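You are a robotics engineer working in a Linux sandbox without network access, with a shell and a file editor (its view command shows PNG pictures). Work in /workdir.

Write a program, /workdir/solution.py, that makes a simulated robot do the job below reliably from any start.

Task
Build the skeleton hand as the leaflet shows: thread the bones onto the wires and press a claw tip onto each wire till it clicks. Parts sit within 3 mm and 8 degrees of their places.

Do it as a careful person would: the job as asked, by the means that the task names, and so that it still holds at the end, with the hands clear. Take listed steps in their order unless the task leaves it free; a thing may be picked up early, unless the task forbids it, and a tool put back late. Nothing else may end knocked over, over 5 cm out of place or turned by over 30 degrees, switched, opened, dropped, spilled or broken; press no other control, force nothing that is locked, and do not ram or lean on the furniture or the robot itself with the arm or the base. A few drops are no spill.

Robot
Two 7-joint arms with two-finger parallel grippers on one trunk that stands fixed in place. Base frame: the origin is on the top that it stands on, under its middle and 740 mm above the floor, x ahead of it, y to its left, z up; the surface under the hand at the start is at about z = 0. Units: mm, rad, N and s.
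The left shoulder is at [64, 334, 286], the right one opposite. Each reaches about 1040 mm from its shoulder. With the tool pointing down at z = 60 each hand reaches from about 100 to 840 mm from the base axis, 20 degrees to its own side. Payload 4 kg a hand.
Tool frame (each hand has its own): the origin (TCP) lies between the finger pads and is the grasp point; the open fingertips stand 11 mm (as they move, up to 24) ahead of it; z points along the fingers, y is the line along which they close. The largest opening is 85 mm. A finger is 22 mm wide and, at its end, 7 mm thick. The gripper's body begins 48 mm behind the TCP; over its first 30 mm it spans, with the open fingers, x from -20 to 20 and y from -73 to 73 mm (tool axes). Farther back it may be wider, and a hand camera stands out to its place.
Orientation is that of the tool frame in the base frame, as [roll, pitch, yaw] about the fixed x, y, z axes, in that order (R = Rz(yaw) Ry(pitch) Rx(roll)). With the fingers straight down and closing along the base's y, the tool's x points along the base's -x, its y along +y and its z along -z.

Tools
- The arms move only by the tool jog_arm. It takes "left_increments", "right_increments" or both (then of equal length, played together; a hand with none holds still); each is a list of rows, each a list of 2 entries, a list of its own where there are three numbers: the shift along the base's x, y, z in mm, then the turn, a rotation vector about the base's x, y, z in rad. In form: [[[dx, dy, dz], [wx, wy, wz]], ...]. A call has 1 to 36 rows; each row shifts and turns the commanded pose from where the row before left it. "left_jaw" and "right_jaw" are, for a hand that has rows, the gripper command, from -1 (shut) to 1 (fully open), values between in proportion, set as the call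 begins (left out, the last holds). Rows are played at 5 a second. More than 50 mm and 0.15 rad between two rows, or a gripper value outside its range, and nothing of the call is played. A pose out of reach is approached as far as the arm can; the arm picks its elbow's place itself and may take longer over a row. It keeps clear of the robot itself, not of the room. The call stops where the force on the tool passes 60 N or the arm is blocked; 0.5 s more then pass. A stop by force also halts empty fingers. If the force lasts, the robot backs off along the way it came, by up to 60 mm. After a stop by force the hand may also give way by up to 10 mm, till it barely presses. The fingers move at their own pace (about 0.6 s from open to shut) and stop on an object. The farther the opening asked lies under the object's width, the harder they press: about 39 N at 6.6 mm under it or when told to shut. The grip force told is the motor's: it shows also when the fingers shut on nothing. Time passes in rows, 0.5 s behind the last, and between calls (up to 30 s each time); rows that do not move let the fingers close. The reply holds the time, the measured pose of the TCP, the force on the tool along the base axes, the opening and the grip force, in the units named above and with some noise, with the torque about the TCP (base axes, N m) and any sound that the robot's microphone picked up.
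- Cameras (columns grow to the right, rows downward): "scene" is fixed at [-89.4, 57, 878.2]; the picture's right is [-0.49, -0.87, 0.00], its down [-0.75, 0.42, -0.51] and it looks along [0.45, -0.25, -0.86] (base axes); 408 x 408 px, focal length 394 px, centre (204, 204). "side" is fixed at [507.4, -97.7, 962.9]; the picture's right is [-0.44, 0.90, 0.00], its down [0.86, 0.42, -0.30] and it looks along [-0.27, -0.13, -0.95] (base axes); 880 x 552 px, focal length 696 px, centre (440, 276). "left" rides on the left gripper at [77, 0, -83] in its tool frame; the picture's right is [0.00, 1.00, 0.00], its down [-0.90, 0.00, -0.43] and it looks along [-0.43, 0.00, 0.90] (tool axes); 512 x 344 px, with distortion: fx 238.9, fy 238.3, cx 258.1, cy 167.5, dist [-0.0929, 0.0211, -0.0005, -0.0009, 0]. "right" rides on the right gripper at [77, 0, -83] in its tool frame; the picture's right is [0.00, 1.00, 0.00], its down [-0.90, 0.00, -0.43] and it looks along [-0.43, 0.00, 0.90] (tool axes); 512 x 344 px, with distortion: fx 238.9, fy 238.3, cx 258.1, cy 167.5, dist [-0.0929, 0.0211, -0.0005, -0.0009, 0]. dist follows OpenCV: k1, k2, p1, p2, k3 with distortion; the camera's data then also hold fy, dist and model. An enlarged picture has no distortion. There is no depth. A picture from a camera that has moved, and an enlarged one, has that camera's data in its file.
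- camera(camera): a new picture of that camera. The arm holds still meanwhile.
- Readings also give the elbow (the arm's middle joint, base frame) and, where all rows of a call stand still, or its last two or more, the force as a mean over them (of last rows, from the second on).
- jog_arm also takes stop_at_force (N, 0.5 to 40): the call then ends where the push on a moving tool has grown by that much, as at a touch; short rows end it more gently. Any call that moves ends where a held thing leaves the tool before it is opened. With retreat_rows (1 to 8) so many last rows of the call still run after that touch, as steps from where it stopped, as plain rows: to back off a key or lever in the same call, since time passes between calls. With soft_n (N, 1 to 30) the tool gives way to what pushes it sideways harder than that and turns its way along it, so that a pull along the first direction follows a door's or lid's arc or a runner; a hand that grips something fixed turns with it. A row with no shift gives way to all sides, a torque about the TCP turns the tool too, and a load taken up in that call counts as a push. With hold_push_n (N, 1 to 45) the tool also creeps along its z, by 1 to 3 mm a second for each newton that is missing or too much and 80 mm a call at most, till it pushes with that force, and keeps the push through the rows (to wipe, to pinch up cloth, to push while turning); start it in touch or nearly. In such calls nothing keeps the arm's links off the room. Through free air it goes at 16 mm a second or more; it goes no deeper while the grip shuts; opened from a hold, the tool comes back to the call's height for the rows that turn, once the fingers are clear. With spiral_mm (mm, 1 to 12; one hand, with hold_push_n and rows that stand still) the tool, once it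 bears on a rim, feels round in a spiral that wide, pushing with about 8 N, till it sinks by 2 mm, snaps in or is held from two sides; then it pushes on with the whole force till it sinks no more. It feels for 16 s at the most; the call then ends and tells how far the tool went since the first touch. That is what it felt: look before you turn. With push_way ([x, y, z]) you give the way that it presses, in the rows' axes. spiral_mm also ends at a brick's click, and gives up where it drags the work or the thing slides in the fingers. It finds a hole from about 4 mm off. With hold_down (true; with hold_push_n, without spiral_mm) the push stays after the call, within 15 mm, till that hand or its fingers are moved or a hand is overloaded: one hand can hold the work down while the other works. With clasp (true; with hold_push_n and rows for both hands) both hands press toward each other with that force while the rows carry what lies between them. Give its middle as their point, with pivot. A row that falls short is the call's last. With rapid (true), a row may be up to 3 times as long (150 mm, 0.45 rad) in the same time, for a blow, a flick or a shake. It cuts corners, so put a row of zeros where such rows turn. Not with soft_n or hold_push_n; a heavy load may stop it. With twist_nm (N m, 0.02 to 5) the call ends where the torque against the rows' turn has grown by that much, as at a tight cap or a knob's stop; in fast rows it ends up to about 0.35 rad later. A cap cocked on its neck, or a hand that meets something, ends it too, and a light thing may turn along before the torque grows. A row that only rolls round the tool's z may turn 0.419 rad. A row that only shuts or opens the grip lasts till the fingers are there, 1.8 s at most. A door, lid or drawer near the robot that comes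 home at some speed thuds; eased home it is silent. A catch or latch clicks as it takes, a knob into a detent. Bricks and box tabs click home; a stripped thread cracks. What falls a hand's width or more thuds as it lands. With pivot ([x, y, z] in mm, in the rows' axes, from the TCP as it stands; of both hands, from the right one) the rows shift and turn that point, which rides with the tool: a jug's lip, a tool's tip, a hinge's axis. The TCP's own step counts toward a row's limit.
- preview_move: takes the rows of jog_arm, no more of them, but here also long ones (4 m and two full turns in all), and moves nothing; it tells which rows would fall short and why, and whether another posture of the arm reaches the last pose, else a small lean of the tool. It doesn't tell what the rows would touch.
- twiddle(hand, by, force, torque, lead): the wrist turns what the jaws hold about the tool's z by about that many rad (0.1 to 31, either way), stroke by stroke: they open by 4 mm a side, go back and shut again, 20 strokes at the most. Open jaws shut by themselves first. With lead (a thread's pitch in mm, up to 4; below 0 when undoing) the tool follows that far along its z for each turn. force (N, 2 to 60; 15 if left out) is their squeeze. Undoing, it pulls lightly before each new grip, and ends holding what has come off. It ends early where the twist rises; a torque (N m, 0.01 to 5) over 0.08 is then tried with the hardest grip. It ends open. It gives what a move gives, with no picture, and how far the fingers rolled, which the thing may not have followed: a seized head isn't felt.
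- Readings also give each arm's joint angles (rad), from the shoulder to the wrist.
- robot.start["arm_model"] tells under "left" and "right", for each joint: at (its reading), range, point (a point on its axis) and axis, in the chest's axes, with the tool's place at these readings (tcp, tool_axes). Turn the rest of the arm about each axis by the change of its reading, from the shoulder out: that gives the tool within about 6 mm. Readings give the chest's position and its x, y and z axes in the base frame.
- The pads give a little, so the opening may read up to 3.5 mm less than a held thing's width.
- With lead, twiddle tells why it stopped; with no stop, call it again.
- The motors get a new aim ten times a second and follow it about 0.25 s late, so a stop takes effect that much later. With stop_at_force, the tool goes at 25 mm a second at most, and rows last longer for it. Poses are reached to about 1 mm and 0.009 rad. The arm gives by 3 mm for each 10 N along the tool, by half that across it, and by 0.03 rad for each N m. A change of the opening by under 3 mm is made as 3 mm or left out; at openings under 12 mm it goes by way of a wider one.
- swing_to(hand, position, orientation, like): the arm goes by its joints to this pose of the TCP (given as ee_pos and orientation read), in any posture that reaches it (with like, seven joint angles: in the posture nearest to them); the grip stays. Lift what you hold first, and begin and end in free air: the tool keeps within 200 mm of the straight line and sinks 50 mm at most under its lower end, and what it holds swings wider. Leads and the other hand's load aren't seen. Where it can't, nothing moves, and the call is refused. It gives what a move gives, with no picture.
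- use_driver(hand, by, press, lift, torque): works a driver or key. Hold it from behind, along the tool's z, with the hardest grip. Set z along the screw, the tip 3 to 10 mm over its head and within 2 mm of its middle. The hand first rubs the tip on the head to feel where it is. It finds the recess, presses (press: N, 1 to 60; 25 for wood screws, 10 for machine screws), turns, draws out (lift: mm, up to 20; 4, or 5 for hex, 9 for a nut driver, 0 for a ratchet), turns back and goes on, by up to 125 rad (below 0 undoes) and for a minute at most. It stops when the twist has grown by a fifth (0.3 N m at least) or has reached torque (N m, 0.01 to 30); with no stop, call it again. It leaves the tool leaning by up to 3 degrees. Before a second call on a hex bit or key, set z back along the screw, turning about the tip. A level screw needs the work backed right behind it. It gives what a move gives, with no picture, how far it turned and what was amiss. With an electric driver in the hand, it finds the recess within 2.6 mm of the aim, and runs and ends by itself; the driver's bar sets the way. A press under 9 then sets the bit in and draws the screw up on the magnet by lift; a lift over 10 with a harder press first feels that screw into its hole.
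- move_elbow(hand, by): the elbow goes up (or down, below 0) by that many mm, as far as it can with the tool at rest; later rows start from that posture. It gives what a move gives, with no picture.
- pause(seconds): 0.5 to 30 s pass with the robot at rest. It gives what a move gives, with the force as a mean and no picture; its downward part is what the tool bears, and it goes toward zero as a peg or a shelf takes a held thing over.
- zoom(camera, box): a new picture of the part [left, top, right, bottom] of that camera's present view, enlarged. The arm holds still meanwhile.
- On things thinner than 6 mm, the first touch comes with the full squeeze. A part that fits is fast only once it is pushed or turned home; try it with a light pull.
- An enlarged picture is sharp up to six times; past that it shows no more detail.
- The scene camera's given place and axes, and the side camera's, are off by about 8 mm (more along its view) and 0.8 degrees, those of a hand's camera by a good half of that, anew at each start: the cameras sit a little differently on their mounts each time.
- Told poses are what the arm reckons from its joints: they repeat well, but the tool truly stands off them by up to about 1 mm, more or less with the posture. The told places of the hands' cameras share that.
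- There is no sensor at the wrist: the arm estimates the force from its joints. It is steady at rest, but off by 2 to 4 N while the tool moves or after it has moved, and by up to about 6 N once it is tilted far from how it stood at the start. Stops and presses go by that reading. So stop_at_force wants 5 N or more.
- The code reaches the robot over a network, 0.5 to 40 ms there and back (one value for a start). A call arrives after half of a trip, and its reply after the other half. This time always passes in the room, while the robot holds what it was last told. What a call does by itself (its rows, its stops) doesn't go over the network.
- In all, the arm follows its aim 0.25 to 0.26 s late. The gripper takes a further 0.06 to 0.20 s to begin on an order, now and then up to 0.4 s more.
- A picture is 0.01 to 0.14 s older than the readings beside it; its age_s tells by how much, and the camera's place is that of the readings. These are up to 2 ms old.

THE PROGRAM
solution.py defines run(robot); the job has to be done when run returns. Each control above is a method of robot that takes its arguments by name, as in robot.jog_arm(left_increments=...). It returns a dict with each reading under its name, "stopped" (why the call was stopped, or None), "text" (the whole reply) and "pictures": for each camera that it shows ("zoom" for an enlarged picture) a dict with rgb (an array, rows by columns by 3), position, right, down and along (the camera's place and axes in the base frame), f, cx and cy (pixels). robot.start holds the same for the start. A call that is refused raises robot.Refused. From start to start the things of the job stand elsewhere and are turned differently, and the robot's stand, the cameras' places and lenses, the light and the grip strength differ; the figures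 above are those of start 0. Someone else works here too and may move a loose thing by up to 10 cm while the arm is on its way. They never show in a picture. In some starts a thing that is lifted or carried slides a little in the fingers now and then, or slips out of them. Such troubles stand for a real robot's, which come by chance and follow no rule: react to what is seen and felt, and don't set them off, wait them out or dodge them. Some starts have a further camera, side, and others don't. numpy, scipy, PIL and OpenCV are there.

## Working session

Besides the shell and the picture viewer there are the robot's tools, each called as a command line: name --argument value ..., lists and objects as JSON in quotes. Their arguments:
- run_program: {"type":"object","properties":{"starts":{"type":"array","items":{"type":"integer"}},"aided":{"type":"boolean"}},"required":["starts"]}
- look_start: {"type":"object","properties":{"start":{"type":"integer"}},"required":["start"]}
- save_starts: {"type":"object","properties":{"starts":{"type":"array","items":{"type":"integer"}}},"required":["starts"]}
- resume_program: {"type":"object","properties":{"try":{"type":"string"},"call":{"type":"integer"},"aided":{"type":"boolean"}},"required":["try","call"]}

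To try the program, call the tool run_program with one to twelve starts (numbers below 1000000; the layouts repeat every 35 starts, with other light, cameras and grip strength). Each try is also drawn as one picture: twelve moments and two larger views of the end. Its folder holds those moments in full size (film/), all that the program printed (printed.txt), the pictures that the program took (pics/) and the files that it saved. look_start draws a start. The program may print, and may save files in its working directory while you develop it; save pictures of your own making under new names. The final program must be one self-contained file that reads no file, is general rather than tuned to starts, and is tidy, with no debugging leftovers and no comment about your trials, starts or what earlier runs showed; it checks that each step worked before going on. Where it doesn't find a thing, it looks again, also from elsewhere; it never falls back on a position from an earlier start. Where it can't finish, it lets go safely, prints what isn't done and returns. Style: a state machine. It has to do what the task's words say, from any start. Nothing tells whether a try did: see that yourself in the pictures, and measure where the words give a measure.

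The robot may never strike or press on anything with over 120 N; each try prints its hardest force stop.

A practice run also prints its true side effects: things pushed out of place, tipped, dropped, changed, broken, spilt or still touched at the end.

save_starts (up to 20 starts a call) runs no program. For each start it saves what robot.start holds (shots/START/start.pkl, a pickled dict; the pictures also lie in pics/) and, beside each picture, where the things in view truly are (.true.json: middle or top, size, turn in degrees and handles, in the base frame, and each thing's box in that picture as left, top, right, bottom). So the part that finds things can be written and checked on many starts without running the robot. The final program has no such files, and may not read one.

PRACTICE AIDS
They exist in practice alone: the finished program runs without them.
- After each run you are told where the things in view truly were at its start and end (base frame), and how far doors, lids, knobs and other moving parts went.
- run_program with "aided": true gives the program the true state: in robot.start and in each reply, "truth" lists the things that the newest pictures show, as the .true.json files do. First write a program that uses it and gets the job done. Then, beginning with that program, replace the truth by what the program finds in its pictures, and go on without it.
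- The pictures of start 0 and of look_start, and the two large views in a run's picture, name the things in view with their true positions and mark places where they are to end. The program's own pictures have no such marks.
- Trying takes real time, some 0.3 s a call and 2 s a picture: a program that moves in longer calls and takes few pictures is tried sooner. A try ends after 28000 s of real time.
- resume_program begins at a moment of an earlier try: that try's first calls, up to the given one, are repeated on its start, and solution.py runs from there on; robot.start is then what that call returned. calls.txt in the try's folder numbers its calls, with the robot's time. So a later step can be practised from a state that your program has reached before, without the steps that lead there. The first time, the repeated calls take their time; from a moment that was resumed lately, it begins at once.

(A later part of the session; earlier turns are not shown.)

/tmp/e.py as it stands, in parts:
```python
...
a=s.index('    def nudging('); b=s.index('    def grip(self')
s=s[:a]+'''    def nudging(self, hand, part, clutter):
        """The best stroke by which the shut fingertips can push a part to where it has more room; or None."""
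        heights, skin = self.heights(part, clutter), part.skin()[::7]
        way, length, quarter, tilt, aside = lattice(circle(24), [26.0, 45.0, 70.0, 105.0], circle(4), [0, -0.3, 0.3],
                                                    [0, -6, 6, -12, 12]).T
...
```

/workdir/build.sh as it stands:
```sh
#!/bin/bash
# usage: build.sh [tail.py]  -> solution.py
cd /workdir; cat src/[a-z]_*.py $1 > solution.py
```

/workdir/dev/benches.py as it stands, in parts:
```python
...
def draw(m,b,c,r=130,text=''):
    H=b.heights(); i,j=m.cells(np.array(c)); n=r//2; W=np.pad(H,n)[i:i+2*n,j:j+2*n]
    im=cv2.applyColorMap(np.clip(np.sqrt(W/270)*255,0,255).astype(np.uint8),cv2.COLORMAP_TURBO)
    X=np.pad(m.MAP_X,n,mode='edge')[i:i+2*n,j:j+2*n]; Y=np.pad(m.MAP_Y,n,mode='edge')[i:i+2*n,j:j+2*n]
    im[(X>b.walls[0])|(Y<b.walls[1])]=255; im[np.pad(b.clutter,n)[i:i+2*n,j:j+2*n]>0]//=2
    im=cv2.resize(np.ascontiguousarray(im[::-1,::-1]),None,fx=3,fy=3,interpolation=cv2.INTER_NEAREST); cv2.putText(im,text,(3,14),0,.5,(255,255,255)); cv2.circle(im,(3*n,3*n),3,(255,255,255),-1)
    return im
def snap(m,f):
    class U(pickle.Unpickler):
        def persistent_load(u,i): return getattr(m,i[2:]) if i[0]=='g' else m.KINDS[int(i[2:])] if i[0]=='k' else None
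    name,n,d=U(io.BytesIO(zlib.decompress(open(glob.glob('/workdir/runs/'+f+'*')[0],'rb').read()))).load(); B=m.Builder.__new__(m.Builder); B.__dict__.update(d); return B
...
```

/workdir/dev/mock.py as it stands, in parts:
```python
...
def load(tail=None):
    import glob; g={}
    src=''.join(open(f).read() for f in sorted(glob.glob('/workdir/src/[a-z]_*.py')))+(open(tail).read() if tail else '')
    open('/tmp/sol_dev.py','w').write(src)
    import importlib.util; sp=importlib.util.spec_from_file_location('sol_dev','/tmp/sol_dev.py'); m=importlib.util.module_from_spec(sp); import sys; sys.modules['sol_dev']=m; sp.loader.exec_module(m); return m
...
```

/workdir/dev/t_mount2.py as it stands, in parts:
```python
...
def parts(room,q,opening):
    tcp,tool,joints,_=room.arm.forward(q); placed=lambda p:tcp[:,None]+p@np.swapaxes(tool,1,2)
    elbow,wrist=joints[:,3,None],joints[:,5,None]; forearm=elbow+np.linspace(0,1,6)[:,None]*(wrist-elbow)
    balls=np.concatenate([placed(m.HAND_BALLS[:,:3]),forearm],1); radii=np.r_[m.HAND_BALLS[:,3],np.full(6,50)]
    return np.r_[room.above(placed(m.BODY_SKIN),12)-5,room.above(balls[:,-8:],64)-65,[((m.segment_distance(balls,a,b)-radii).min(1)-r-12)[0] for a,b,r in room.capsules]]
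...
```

View /workdir/runs/027_start16/film.png

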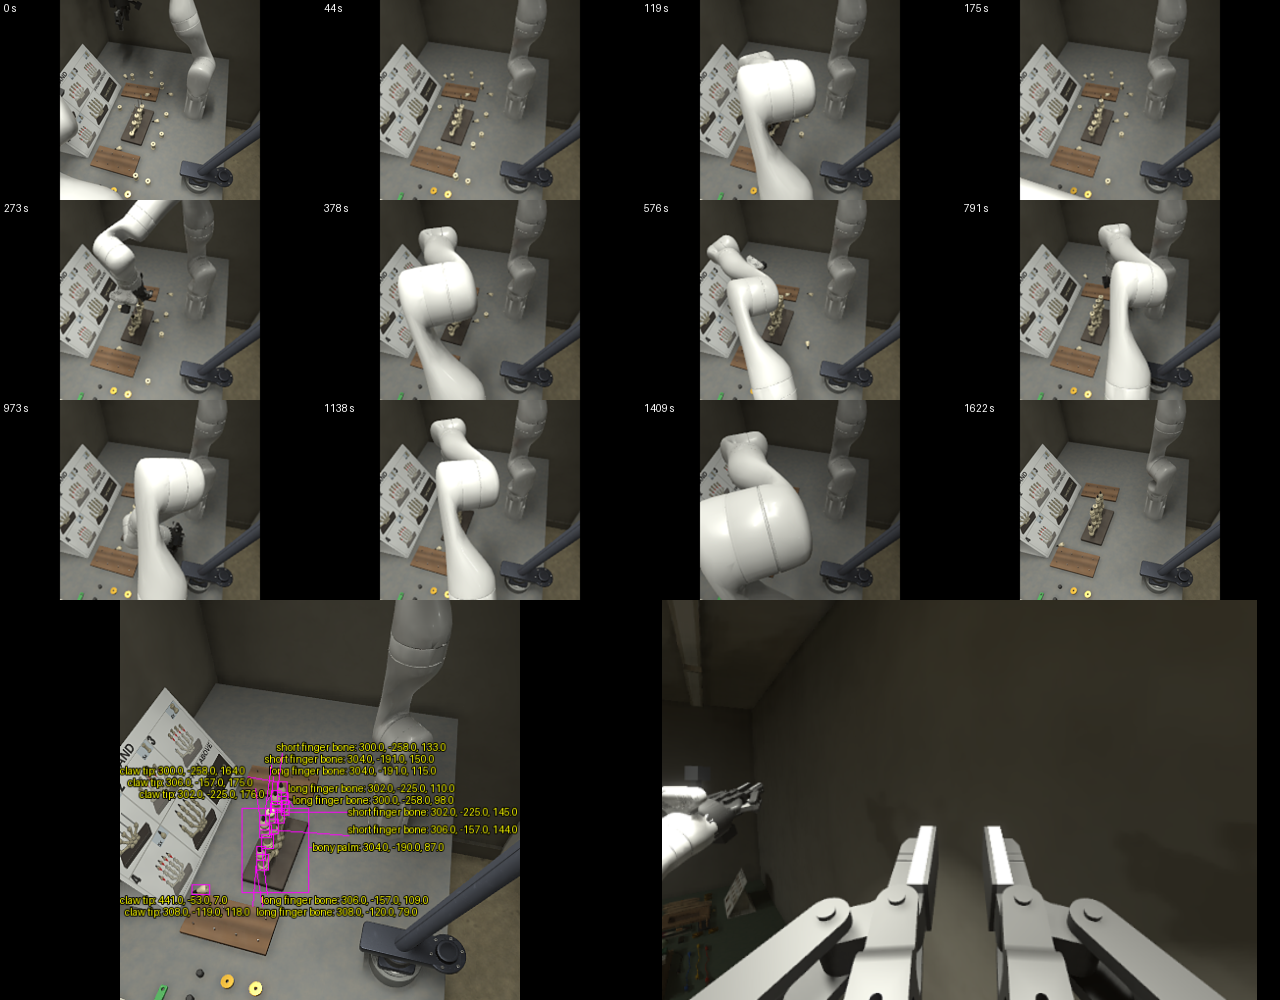

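```bash
cd /workdir && ./build.sh && cat > /tmp/a.py <<'E'
from dev.benches import *
m=load()
ims=[]
for f in ('0861_choose','0929_choose','1117_choose'):
    B=snap(m,'027_start16/snap/'+f); b=B.bench; p=b.parts[0]; print(p.place,p.axis,p.failures,len(b.parts))
    ims.append(draw(m,b,p.place,150,f))
cv2.imwrite('v/a.png',np.hstack(ims))
E
./py /tmp/a.py; ls runs/027_start16/f | tail -20; cat src/b_room.py; ./lv 027_start16 861 935
```

```text
[351.78 -58.25   9.42] [ 0.92  0.38 -0.13] 0 1
[403.65 -57.71   9.11] [ 0.93  0.26 -0.28] 1 1
[435.07 -56.55   9.12] [ 0.9   0.33 -0.28] 3.5 1
0859_refit_palm.jpg
0861_check.jpg
0861_refit_palm.jpg
0863_inspect.jpg
0865_inspect.jpg
0867_pick.jpg
0885_inspect.jpg
0887_inspect.jpg
0889_pick.jpg
0907_inspect.jpg
0912_inspect.jpg
0914_pick.jpg
0931_inspect.jpg
0933_inspect.jpg
1077_inspect.jpg
1079_inspect.jpg
1081_pick.jpg
1099_inspect.jpg
1101_inspect.jpg
1103_pick.jpg


# ------------------------------------------------------------------ room to move

CELL = 2.0
MAP_CORNER = np.array([-500.0, -900.0])
MAP_SHAPE = (652, 900)
MAP_X, MAP_Y = np.meshgrid(*[MAP_CORNER[i] + CELL * (np.arange(MAP_SHAPE[i]) + 0.5) for i in (0, 1)], indexing="ij")


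def cells(points, cell=CELL):
    index = ((points[..., :2] - MAP_CORNER) / cell).astype(int)
    return tuple(np.clip(index[..., i], 0, int(MAP_SHAPE[i] * CELL / cell) - 1) for i in (0, 1))


def raise_disc(heights, centre, radius, top):
    low, high = cells(np.asarray(centre)[:2] - radius), cells(np.asarray(centre)[:2] + radius)
    window = slice(low[0], high[0] + 1), slice(low[1], high[1] + 1)
    inside = np.hypot(MAP_X[window] - centre[0], MAP_Y[window] - centre[1]) <= radius
    heights[window] = np.where(inside, np.maximum(heights[window], top), heights[window])


class Room:
    """What one arm has to keep clear of: a height map, the walls ahead and to the right, and the rest of the robot."""

    def __init__(self, arm, heights, walls, capsules, shunned):
        self.arm, self.heights, self.walls, self.shunned = arm, heights, walls, shunned
        self.capsules = [(np.array(a, float), np.array(b, float), r) for a, b, r in capsules + TRUNK]
        self.layers = {}

    def layer(self, reach):
        """The height map widened by `reach`, with its cell size."""
        if reach not in self.layers:
            pool = 4 if reach > 30 else 1
            heights = self.heights.reshape(MAP_SHAPE[0] // pool, pool, -1, pool).max((1, 3))
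            self.layers[reach] = cv2.dilate(heights, disc(reach / CELL / pool)), CELL * pool
        return self.layers[reach]

    def above(self, points, reach):
        heights, cell = self.layer(reach)
        return (points[..., 2] - heights[cells(points, cell)]).min(-1)

    def gaps(self, q, opening, spare=0, load=None):
        """At each posture: the hand's gap over the map (widened by `spare`), and a row of all other gaps."""
        tcp, tool, joints, _ = self.arm.forward(q)

        def placed(points):
            return tcp[:, None] + points @ np.swapaxes(tool, 1, 2)

        fingers = finger_skin(opening) if load is None else np.vstack([finger_skin(opening), load])
        hand = np.minimum(self.above(placed(fingers), 2 + spare) - 0.3, self.above(placed(BODY_SKIN), 8 + spare) - 5)
        elbow, wrist = joints[:, 3, None], joints[:, 5, None]
        forearm = elbow + np.linspace(0, 1, 6)[:, None] * (wrist - elbow)
        balls = np.concatenate([placed(HAND_BALLS[:, :3]), forearm], 1)
        radii = np.r_[HAND_BALLS[:, 3], np.full(6, LINK_RADIUS)]
        own = segment_distance(balls[:, :len(HAND_BALLS) - 1], self.arm.shoulder, elbow) - HAND_BALLS[:-1, 3]
        others = [self.above(balls[:, -8:], 64) - 65, own.min(1) - LINK_RADIUS - 12,
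                  (self.walls[0] - balls[..., 0] - radii).min(1) - 15, (balls[..., 1] - self.walls[1] - radii).min(1) - 15]
        others += [(segment_distance(balls, a, b) - radii).min(1) - radius - 12 for a, b, radius in self.capsules]
        return hand, np.transpose(others)

    def ease(self, tcp, tool, opening, rise=0.0, spare=0):
        """How well each pose can be taken, coming straight down from `rise` above it; below zero if it can't."""
        tcp, tool = np.reshape(tcp, (-1, 3)), np.reshape(tool, (-1, 3, 3))
        tcp, tool = tcp + 0 * tool[:, 0], tool + 0 * tcp[:, None]
        (low, slack), (high, high_slack) = self.arm.inverse(tcp, tool), self.arm.inverse(tcp + rise * UP, tool)
        slack = np.min([slack, high_slack, 1.5 - abs(high - low).max(1)], axis=0)
        opening = np.broadcast_to(opening, slack.shape)
        for q in (low, high) if rise else (low,):
            for posture in self.shunned:
                slack[abs(q - posture).max(1) < 0.17] = -1
            open_ = np.flatnonzero(slack > 0)
            for chunk in (open_[i:i + 400] for i in range(0, len(open_), 400)):
                hand, others = self.gaps(q[chunk], opening[chunk], spare)
                least = others.min(1)
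                slack[chunk] = np.where(np.minimum(hand, least) < 0, -1, np.minimum(slack[chunk], 0.06 + least / 70))
        return slack
[861] t=1146 CHOOSE left ('claw tip', 2)
 grip left nudge part [351.78 -58.25 9.42] [0.92 0.38 -0.13] tcp [320.8 -62.37 28.91] tilt -17 y [0.97 -0.26] 0 [67.61 -18.12 0. ] fail 0.0
[861] t=1146 INSPECT left ('claw tip', 2)
 fit inspect [863, 865] d [-1.73 -0.79 -0.52] r [-3.29 7.16 -1.15] like [0.92, 0.94]
 fit inspect [863, 865] d [0.04 0.03 -0. ] r [-0. 0. -0.01] like [0.92, 0.94]
 grip left nudge part [350.08 -59.02 9.12] [0.9 0.35 -0.28] tcp [318.93 -63.09 28.91] tilt -17 y [0.97 -0.26] 0 [67.61 -18.12 0. ] fail 0.0
[865] t=1155 PICK left ('claw tip', 2)
 fit pick [867] d [0.21 -0.61 0.09] r [-0.01 0.03 -0.01] like [0.83]
 move 869 [317.9, -62.6, 33.3] F [-1.8, 0.7, -1.4] w 0.0 corner 6.8 
 move 870 [319.5, -63.9, 33.5] F [-1.2, 1.0, -1.8] w 0.0 corner 7.0 
 move 871 [319.1, -63.6, 32.3] F [-1.4, 1.2, -1.7] w 0.0 corner 5.8 
 move 872 [319.5, -64.3, 33.5] F [-1.7, 1.1, -1.3] w 0.0 corner 7.0 
 move 873 [318.7, -63.5, 28.1] F [-0.6, 1.5, -1.0] w 0.0 corner 1.6 
[873] t=1163 NUDGE left ('claw tip', 2)
 move 874 [387.5, -80.9, 28.6] F [-1.0, 2.4, -2.7] w 0.0 corner 2.1 
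[875] t=1168 SEARCH left ('claw tip', 2)
 palm [303.3 -190.99 0.66] -1.625 [693. -780.] c(363 -57 9|-0.28)
[883] t=1179 CHOOSE left ('claw tip', 2)
 grip left nudge part [363.04 -56.79 9.1 ] [0.92 0.28 -0.28] tcp [331.9 -60.87 28.91] tilt -17 y [0.97 -0.26] 0 [67.61 -18.12 0. ] fail 0.0
[883] t=1179 INSPECT left ('claw tip', 2)
 fit inspect [885, 887] d [0.28 -0.63 0.42] r [-0.97 -0.25 -0.58] like [0.93, 0.89]
 fit inspect [885, 887] d [-0.07 -0.09 0. ] r [0. -0. -0.06] like [0.93, 0.88]
 grip left nudge part [363.25 -57.52 9.1 ] [0.92 0.27 -0.28] tcp [332.11 -61.6 28.91] tilt -17 y [0.97 -0.26] 0 [67.61 -18.12 0. ] fail 0.0
[887] t=1187 PICK left ('claw tip', 2)
 fit pick [889] d [0.14 -0.55 0.04] r [-0.01 0.17 0.11] like [0.8]
 move 891 [331.3, -61.7, 32.2] F [-2.1, 1.5, -0.8] w 0.0 corner 5.7 
 move 892 [332.6, -61.2, 33.3] F [-1.8, 1.5, -2.0] w 0.0 corner 6.8 
 move 893 [332.3, -62.6, 33.3] F [-1.8, 1.6, -2.0] w 0.0 corner 6.8 
 move 894 [332.0, -62.6, 33.2] F [-1.4, 1.6, -2.3] w 0.0 corner 6.7 
 move 895 [332.0, -61.8, 27.9] F [-1.8, 1.5, -1.6] w 0.0 corner 1.4 
[895] t=1196 NUDGE left ('claw tip', 2)
 move 896 [401.0, -79.5, 28.2] F [-1.7, 1.4, -2.2] w 0.0 corner 1.7 
[897] t=1201 SEARCH left ('claw tip', 2)
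 palm [303.3 -190.99 0.66] -1.625 [693. -780.] c(384 -57 9|-0.28)
[905] t=1211 CHOOSE left ('claw tip', 2)
 grip left nudge part [384.06 -56.83 9.1 ] [0.92 0.28 -0.28] tcp [417.05 -68.83 26.75] tilt 0 y [1. -0.] 0 [-45. 0. 0.] fail 0.0
[905] t=1211 INSPECT left ('claw tip', 2)
 fit inspect [907, 912] d [0.31 -0.6 0.53] r [-2.5 4.53 -3.79] like [0.94, 0.94]
 fit inspect [907, 912] d [-0.06 -0.14 -0. ] r [-0. 0. 2.62] like [0.94, 0.95]
 grip left nudge part [384.3 -57.58 9.12] [0.93 0.26 -0.28] tcp [353.2 -61.67 28.91] tilt -17 y [0.97 -0.26] 0 [43.47 -11.65 0. ] fail 0.0
[912] t=1226 PICK left ('claw tip', 2)
 fit pick [914] d [0.06 -0.21 0.03] r [-0. 0.15 0.13] like [0.79]
 move 916 [352.9, -62.5, 32.9] F [-1.0, 2.0, -1.3] w 0.0 corner 6.4 
 move 917 [353.5, -62.3, 32.9] F [-1.7, 2.4, -1.5] w 0.0 corner 6.4 
 move 918 [353.6, -62.3, 33.0] F [-1.5, 2.5, -1.9] w 0.0 corner 6.5 
 move 919 [352.3, -61.4, 28.9] F [-1.1, 1.5, -1.9] w 0.0 corner 2.4 
[919] t=1235 NUDGE left ('claw tip', 2)
 move 920 [396.7, -73.4, 28.8] F [-1.6, 1.2, -1.4] w 0.0 corner 2.3 
[921] t=1239 SEARCH left ('claw tip', 2)
 palm [303.3 -190.99 0.66] -1.625 [693. -780.] c(404 -58 9|-0.28)
[929] t=1249 CHOOSE left ('claw tip', 2)
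 grip left nudge part [403.65 -57.71 9.11] [0.93 0.26 -0.28] tcp [376.03 -69.71 26.75] tilt 0 y [-1. 0.] 0 [45. 0. 0.] fail 1.0
[929] t=1249 INSPECT left ('claw tip', 2)
 fit inspect [931, 933] d [0.6 1.41 0.19] r [-0.92 0.16 0.34] like [0.95, 0.94]
 fit inspect [931, 933] d [-0.03 0.03 0. ] r [-0. 0. -0.05] like [0.95, 0.94]
[933] t=1260 CHOOSE left ('claw tip', 2)
[933] t=1260 SURVEY left ('claw tip', 2)
 palm [304.31 -190.88 -0.65] -1.636 [693. -780.] c(406 -56 9|-0.28)
```

View /workdir/v/a.png

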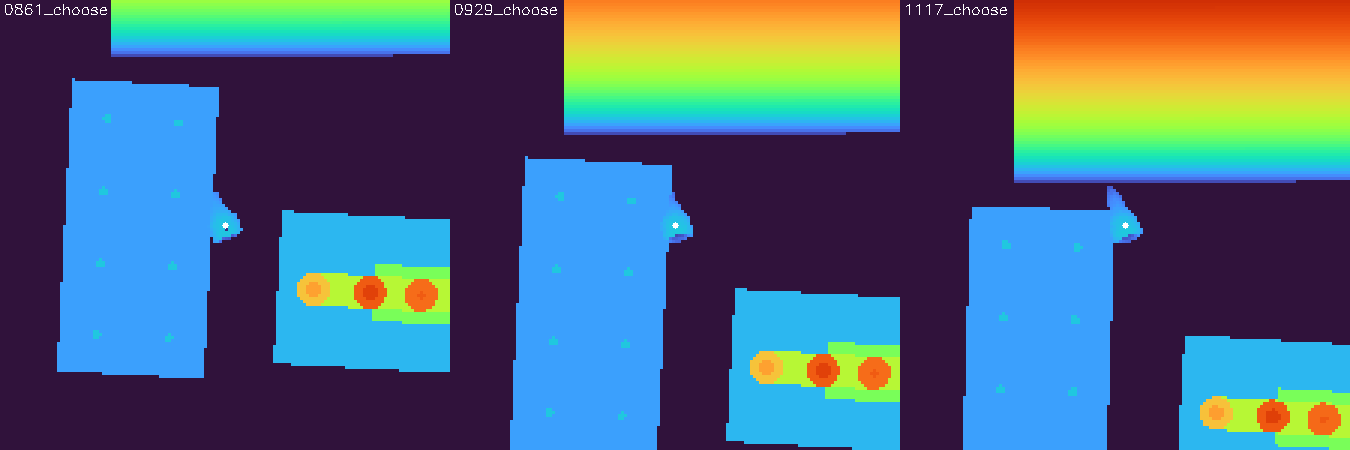

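```bash
cd /workdir && grep -n "CHOOSE\|NUDGE\|TROUBLE\|grip \|SURVEY\|SEARCH\|palm \[" runs/027_start19/log.txt | awk 'NR>=1' | grep -v refit | sed 's/  */ /g; s/\[ /[/g; s/ cpu.*//' | tail -130 | head -85 | cut -c1-230
```

```text
330: grip right lay part [389.99 -386.9 9.12] [0.53 0.8 -0.28] tcp [390.02 -386.87 27.17] tilt 10 y [-0.83 0.55] 34.0 None fail 0.0
348:[480] t=611 CHOOSE right ('claw tip', 0)
349: grip left stand part [460.33 -516.06 9.12] [-0.67 0.69 -0.28] tcp [451.54 -507.12 24.28] tilt 55 y [-0.71 -0.7 ] 34.0 None fail 0.3
351: TROUBLE there is no clear way for the arm [385.6 662.2 1077.9] [0.04 -0.03 0.78 0.62 0.08 0.6 -0.02]
353:[481] t=619 SEARCH left ('claw tip', 0)
354: TROUBLE there is no clear way for the arm [385.6 662.2 1077.9] [0.04 -0.03 0.78 0.62 0.08 0.6 -0.02]
356:[481] t=619 SURVEY left ('claw tip', 0)
357: palm [244.87 -99.17 0.14] 1.491 [595. -680.] c(87 56 9|-0.28) c(119 -200 9|-0.28) c(259 -252 16|-0.60) c(297 -260 21|-0.28) c(460 -516 9|-0.28)
358:[563] t=676 CHOOSE right ('claw tip', 0)
359: grip left stand part [460.03 -516.12 9.12] [-0.68 0.68 -0.28] tcp [451.21 -507.21 24.28] tilt 55 y [-0.71 -0.7 ] 34.0 None fail 2.3
361: TROUBLE there is no clear way for the arm [385.4 662.3 1078.2] [-0.21 -0.01 0.57 0.6 0.03 0.62 -0.01]
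363:[564] t=697 SEARCH left ('claw tip', 0)
364: TROUBLE there is no clear way for the arm [385.4 662.3 1078.2] [-0.21 -0.01 0.57 0.6 0.03 0.62 -0.01]
366:[564] t=697 SURVEY left ('claw tip', 0)
367: palm [244.6 -99.32 -0.23] 1.488 [595. -680.] c(86 56 9|-0.28) c(119 -200 9|-0.28) c(297 -260 21|-0.28) c(460 -516 9|-0.28) c(259 -252 16|-0.58)
368:[646] t=754 CHOOSE right ('claw tip', 0)
369: grip left stand part [459.98 -516.18 9.12] [-0.67 0.69 -0.28] tcp [451.19 -507.24 24.28] tilt 55 y [-0.71 -0.7 ] 34.0 None fail 4.3
371: TROUBLE there is no place to look from [386. 662.3 1078.1] [-0.36 -0.01 0.43 0.61 0.02 0.61 -0.01]
373:[647] t=774 SEARCH left ('claw tip', 0)
374: TROUBLE there is no clear way for the arm [386. 662.3 1078.1] [-0.36 -0.01 0.43 0.61 0.02 0.61 -0.01]
376:[647] t=774 SURVEY left ('claw tip', 0)
377: palm [244.41 -99.65 -0.23] 1.497 [595. -680.] c(86 56 9|-0.28) c(120 -200 9|-0.28) c(297 -260 21|-0.28) c(460 -516 9|-0.28) c(258 -253 15|-0.57)
378:[729] t=830 CHOOSE right ('claw tip', 0)
379: grip left stand part [459.72 -515.65 9.12] [-0.65 0.71 -0.28] tcp [451.28 -506.38 24.28] tilt 55 y [-0.74 -0.67] 34.0 None fail 6.3
381: TROUBLE there is no place to look from [385.5 663.7 1078.6] [-0.43 -0.01 0.36 0.61 0.02 0.6 -0.01]
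383:[730] t=852 SEARCH left ('claw tip', 0)
384: TROUBLE there is no clear way for the arm [385.5 663.7 1078.6] [-0.43 -0.01 0.36 0.61 0.02 0.6 -0.01]
386:[730] t=852 SURVEY left ('claw tip', 0)
387: palm [244.66 -99.18 -0.23] 1.49 [595. -680.] c(86 56 9|-0.28) c(119 -200 9|-0.28) c(460 -516 9|-0.28) c(297 -260 21|-0.28) c(255 -254 21|-0.28)
388:[812] t=907 CHOOSE right ('claw tip', 0)
389: grip left stand part [459.83 -516.18 9.12] [-0.67 0.69 -0.28] tcp [451.14 -507.14 24.28] tilt 55 y [-0.72 -0.69] 34.0 None fail 8.3
391: TROUBLE there is no place to look from [386. 662.2 1078.5] [-0.57 -0. 0.23 0.59 0. 0.62 0. ]
393:[813] t=928 SEARCH left ('claw tip', 0)
394: TROUBLE there is no clear way for the arm [386. 662.2 1078.5] [-0.57 -0. 0.23 0.59 0. 0.62 0. ]
396:[813] t=928 SURVEY left ('claw tip', 0)
397: palm [244.61 -99.03 -0.36] 1.489 [595. -680.] c(87 57 9|-0.28) c(119 -200 9|-0.28) c(297 -259 21|-0.28) c(459 -516 9|-0.28) c(255 -253 14|-0.51)
398:[895] t=981 CHOOSE right ('claw tip', 0)
399: grip left lay part [119.49 -199.95 9.1 ] [0.8 -0.53 -0.28] tcp [111.97 -195.03 27.11] tilt 0 y [-0.55 -0.84] 34.0 None fail 0.0
408: grip left lay part [119.46 -199.95 9.1 ] [0.8 -0.54 -0.28] tcp [112. -194.95 27.12] tilt 0 y [-0.56 -0.83] 34.0 None fail 0.0
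426:[921] t=1053 CHOOSE left ('claw tip', 0)
427: grip left lay part [129.96 -141.94 9.12] [0.67 0.69 -0.28] tcp [127.04 -144.93 27.14] tilt 0 y [-0.72 0.7 ] 34.0 None fail 0.3
431: grip left lay part [130.15 -141.67 9.13] [0.68 0.68 -0.28] tcp [127.21 -144.64 27.14] tilt 0 y [-0.71 0.7 ] 34.0 None fail 0.3
445:[944] t=1092 CHOOSE left ('claw tip', 0)
446: grip left lay part [129.68 -142.52 9.12] [-0.01 0.96 -0.28] tcp [129.7 -146.7 27.14] tilt 0 y [-1. -0.01] 34.0 None fail 0.6
450: grip left lay part [129.73 -142.4 9.12] [0.01 0.96 -0.28] tcp [129.69 -146.58 27.14] tilt 0 y [-1. 0.01] 34.0 None fail 0.6
468:[967] t=1120 CHOOSE left ('claw tip', 0)
469: grip right stand part [328.89 33.39 9.13] [-0.37 0.89 -0.28] tcp [324.09 44.97 23.56] tilt 55 y [-0.92 -0.38] 34.0 None fail 0.9
473: grip right stand part [328.25 33.75 9.13] [-0.35 0.9 -0.28] tcp [323.7 45.44 23.56] tilt 55 y [-0.93 -0.36] 34.0 None fail 0.9
489:[992] t=1175 CHOOSE right ('claw tip', 0)
490: grip right mount part [394.65 -384.24 10.2 ] [0. 0. 1.] tcp [394.65 -384.24 28.32] tilt 0 y [-0.5 0.87] 34.0 None fail 1.2
499: grip right mount part [398.96 -380.05 10.2 ] [-0. 0. 1.] tcp [398.96 -380.05 28.32] tilt 0 y [-0.5 0.87] 34.0 None fail 1.2
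522:[1021] t=1212 CHOOSE right ('claw tip', 4)
523: grip right lay part [297.16 -259.4 21.1 ] [0.61 0.74 -0.28] tcp [297.27 -259.28 39.53] tilt -35 y [0.77 -0.64] 34.0 None fail 1.0
527: grip right lay part [297.07 -259.23 21.11] [0.62 0.74 -0.28] tcp [297.18 -259.11 39.54] tilt -35 y [0.77 -0.64] 34.0 None fail 1.0
545:[1044] t=1244 CHOOSE right ('claw tip', 4)
546: grip left stand part [261.33 -405.79 9.13] [0.35 0.89 -0.28] tcp [265.91 -394.12 23.56] tilt 55 y [-0.93 0.37] 34.0 None fail 1.3
548: TROUBLE there is no clear way for the arm [385.8 663.2 1077.3] [0.3 -0.05 0.98 0.63 0.17 0.6 -0.06]
550:[1045] t=1252 SEARCH left ('claw tip', 4)
551: TROUBLE there is no clear way for the arm [385.8 663.2 1077.3] [0.3 -0.05 0.98 0.63 0.17 0.6 -0.06]
553:[1045] t=1252 SURVEY left ('claw tip', 4)
554: palm [244.89 -99.46 -0.56] 1.487 [595. -680.] c(86 56 9|-0.28) c(203 -231 9|-0.28) c(263 -408 9|-0.28) c(460 -517 9|-0.28)
555:[1127] t=1309 CHOOSE right ('claw tip', 4)
556: grip left stand part [263.13 -407.97 9.12] [0.3 0.91 -0.28] tcp [267.08 -396.07 23.56] tilt 55 y [-0.95 0.31] 34.0 None fail 3.3
558: TROUBLE there is no clear way for the arm [385.3 663.1 1077.3] [-0.05 -0.03 0.7 0.63 0.07 0.59 -0.03]
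560:[1128] t=1329 SEARCH left ('claw tip', 4)
561: TROUBLE there is no clear way for the arm [385.3 663.1 1077.3] [-0.05 -0.03 0.7 0.63 0.07 0.59 -0.03]
563:[1128] t=1329 SURVEY left ('claw tip', 4)
564: palm [244.56 -99.31 -0.55] 1.489 [595. -680.] c(86 56 9|-0.28) c(263 -408 9|-0.28) c(460 -516 9|-0.28) c(203 -231 9|-0.28)
565:[1210] t=1388 CHOOSE right ('claw tip', 4)
566: grip left stand part [262.94 -408.24 9.12] [0.3 0.91 -0.28] tcp [266.85 -396.33 23.56] tilt 55 y [-0.95 0.31] 34.0 None fail 5.3
568: TROUBLE there is no clear way for the arm [385.3 663.2 1078.5] [-0.27 -0.01 0.53 0.6 0.01 0.61 -0. ]
570:[1211] t=1408 SEARCH left ('claw tip', 4)
571: TROUBLE there is no clear way for the arm [385.3 663.2 1078.5] [-0.27 -0.01 0.53 0.6 0.01 0.61 -0. ]
573:[1211] t=1408 SURVEY left ('claw tip', 4)
574: palm [244.58 -99.22 -0.36] 1.489 [595. -680.] c(263 -408 9|-0.28) c(460 -517 9|-0.28) c(203 -231 9|-0.28) c(86 56 9|-0.28)
575:[1293] t=1464 CHOOSE right ('claw tip', 4)
576: grip left stand part [262.8 -407.94 9.12] [0.3 0.91 -0.28] tcp [266.7 -396.02 23.56] tilt 55 y [-0.95 0.31] 34.0 None fail 7.3
578: TROUBLE there is no clear way for the arm [385.7 662.9 1078.1] [-0.38 -0.01 0.4 0.62 0.04 0.59 -0.02]
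580:[1294] t=1483 SEARCH left ('claw tip', 4)
581: palm [244.58 -99.22 -0.36] 1.489 [595. -680.] c(460 -517 9|-0.28) c(203 -231 9|-0.28) c(86 56 9|-0.28) c(263 -408 11|-0.39)
582:[1303] t=1501 CHOOSE left ('claw tip', 4)
583: TROUBLE there is no clear way for the arm [250.7 -274.6 253.5] [1.27 0.86 0.01 0.69 -0.01 1.59 -0.73]
585:[1303] t=1501 SEARCH left ('claw tip', 4)
586: palm [244.58 -99.22 -0.36] 1.489 [595. -680.] c(460 -517 9|-0.28) c(203 -231 9|-0.28) c(263 -408 11|-0.39) c(85 56 9|-0.28)
587:[1311] t=1514 CHOOSE left ('claw tip', 4)
```

```bash
cd /workdir && cat src/c_driver.py
```

```text
# ------------------------------------------------------------------ moving the arms

ROW_SHIFT, ROW_TURN, MOST_ROWS = 47.0, 0.142, 36
BERTHS = (24, 10, 2)
STILL = [[0.0, 0.0, 0.0], [0.0, 0.0, 0.0]]


class Trouble(Exception):
    """A step went otherwise than planned."""


class Driver:
    """Moves the arms and keeps their latest readings."""

    def __init__(self, robot):
        self.robot, self.state = robot, robot.start
        self.arms = {hand: Arm(hand, robot.start) for hand in HANDS}
        self.heard = ""

    def pose(self, hand):
        return (np.array(self.state[hand + "_ee_pos"], float),
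                Rotation.from_euler("xyz", self.state[hand + "_orientation"]).as_matrix())

    def joints(self, hand):
        return np.array(self.state[hand + "_joint angles"], float)

    def opening(self, hand):
        return float(self.state[hand + "_gripper_width"])

    def push(self, hand):
        return float(self.state[hand + "_wrist_force"][2])

    def is_at(self, hand, tcp, tool, within=6.0):
        place, axes = self.pose(hand)
        return np.linalg.norm(place - tcp) < within and np.linalg.norm(turn_between(axes, tool)) < within / 120

    def has_heard_click(self):
        return "snap" in self.heard or "click" in self.heard

    def note(self, reply):
        """Takes over the readings of a move; tells whether it ended at a touch that was asked for."""
        self.state = reply
        self.heard += " ".join(line for line in reply["text"].splitlines() if line.startswith("heard"))
        stop = reply["stopped"]
        if stop and "as was asked" not in stop:
            raise Trouble(stop)
        return bool(stop)

    def play(self, hand, rows, opening=None, **options):
        if opening is not None:
            options[hand + "_jaw"] = float(np.clip(opening / 42.5 - 1, -1, 1))
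        for part in np.array_split(np.array(rows, float), -(-len(rows) // MOST_ROWS)):
            if self.note(self.robot.jog_arm(**{hand + "_increments": part.tolist()}, **options)):
                return True
        return False

    def jaws(self, hand, opening):
        self.play(hand, [STILL], opening)
        return self.opening(hand)

    def line(self, hand, tcp, tool=None, step=ROW_SHIFT, **options):
        """Goes straight to a pose; tells whether a touch ended the move."""
        place, axes = self.pose(hand)
        shift, twist = tcp - place, np.zeros(3) if tool is None else turn_between(axes, tool)
        count = int(max(np.linalg.norm(shift) / step, np.linalg.norm(twist) / ROW_TURN)) + 1
        return self.play(hand, [[shift / count, twist / count]] * count, **options)

    def lift(self, hand, by, **options):
        return self.line(hand, self.pose(hand)[0] + by * UP, **options)

    def settle(self, hand, tcp, tool):
        """Trims the pose until its reading agrees closely."""
        for _ in range(3):
            if self.is_at(hand, tcp, tool, 0.6):
                break
            self.line(hand, tcp, tool)

    def swing(self, hand, q):
        tcp, tool = (x[0] for x in self.arms[hand].forward(q)[:2])
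        try:
            self.note(self.robot.swing_to(hand=hand, position=tcp.tolist(), like=q.tolist(),
                                          orientation=Rotation.from_matrix(tool).as_euler("xyz").tolist()))
        except self.robot.Refused:
            pass

    @staticmethod
    def climb(arm, q, height, level):
        """Postures that lead from q straight up to a height, with the tool set upright on the way if `level`."""
        tcp, tool = (x[0] for x in arm.forward(q)[:2])
        rise = max(0.0, height - tcp[2])
        twist = turn_between(tool, tool_axes(np.arctan2(-tool[0, 1], tool[1, 1]))) * level
        postures = [q]
        for share in np.linspace(0, 1, 2 + int(rise / 60 + np.linalg.norm(twist) / 0.3))[1:]:
            postures.append(arm.follow(postures[-1], tcp + share * rise * UP, turn(share * twist) @ tool))
            if postures[-1] is None:
                return None
        return postures

    @staticmethod
    def dense(postures):
        steps = [np.linspace(a, b, 2 + int(abs(b - a).max() / 0.025))[1:] for a, b in zip(postures, postures[1:])]
        return np.vstack([postures[:1]] + steps)

    def route(self, room, goal, opening, load, berth):
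        """The legs up, over and down to a posture that give the room a berth, or None."""
        arm, start = room.arm, self.joints(room.arm.name)

        def is_clear(leg, spare):
            hand, others = room.gaps(leg, opening, spare, load)
            return hand.min() >= (0.6 * spare if spare else min(hand[0] - 1, 0)) and (others >= least).all()

        def way_up(q, height):
            for level in (0, 1):
                postures = self.climb(arm, q, height, level)
                if postures and is_clear(self.dense(postures), 0) and is_clear(postures[-1], berth):
                    return self.dense(postures)
            return None

        least = room.gaps(np.array([start, goal]), opening)[1].min(0, initial=0) - 8
        ends = []
        for height in (0, 115, 170, 230, 280, 340, 400):
            up, down = way_up(start, height), way_up(goal, height)
            if up is not None and down is not None:
                ends.append((up, down))
                over = self.dense([up[-1], down[-1]])
                if is_clear(over, berth):
                    return up, over, down[::-1]
        for up, down in ends:
            for azimuth in (0.4, -0.4, 0.9, -0.9, 0.0):
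                home = np.array([azimuth, 0.05, 0, 1.65, 0, 1.4]) * arm.signs[:6]
                over = self.dense([up[-1], np.r_[home, up[-1, 6]], np.r_[home, down[-1, 6]], down[-1]])
                if is_clear(over, berth):
                    return up, over, down[::-1]
        return None

    def leg_rows(self, hand, leg):
        tcp, tool = self.arms[hand].forward(leg)[:2]
        effort = np.maximum(np.linalg.norm(np.diff(tcp, axis=0), axis=1) / ROW_SHIFT,
                            np.linalg.norm(turn_between(tool[:-1], tool[1:]), axis=1) / ROW_TURN)
        spent = np.r_[0, np.cumsum(effort)]
        if spent[-1] < 0.02:
            return []
        marks = np.linspace(0, spent[-1], 2 + int(spent[-1]))
        tcp, tool = self.arms[hand].forward(np.array([np.interp(marks, spent, joint) for joint in leg.T]).T)[:2]
        return list(np.stack([np.diff(tcp, axis=0), turn_between(tool[:-1], tool[1:])], 1)) + [STILL]

    def go(self, room, goal, opening=None, load=None):
        """Brings the arm to a posture by a clear route."""
        hand = room.arm.name
        tcp, tool, joints, _ = (x[0] for x in room.arm.forward(goal))
        for attempt in range(3):
            widest = max(opening or 0, self.opening(hand))
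            legs = next(filter(None, (self.route(room, goal, widest, load, berth) for berth in BERTHS)), None)
            if legs is None:
                raise Trouble("there is no clear way for the arm")
            up, over, down = (self.leg_rows(hand, leg) for leg in legs)
            if attempt == 0:
                self.play(hand, (up + over + down)[:-1] or [STILL], opening)
            else:
                self.play(hand, up or [STILL])
                self.swing(hand, legs[1][-1])
                if self.is_at(hand, *(x[0] for x in room.arm.forward(legs[1][-1])[:2]), 12):
                    self.play(hand, down or [STILL])
            elbow = room.arm.forward(self.joints(hand))[2][0, 3]
            if self.is_at(hand, tcp, tool, 10) and (attempt or np.linalg.norm(elbow - joints[3]) < 130):
                return
        raise Trouble("the arm does not get there")

    def travel(self, room, tcp, tool, opening=None, load=None):
        """Brings the tool to a pose; where that fails, the posture is shunned from then on."""
        goal = room.arm.posture(tcp, tool)
        try:
            self.go(room, goal, opening, load)
        except Trouble as trouble:
            if load is None or self.opening(room.arm.name) > 5:
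                room.shunned.append(goal)
            raise trouble
```

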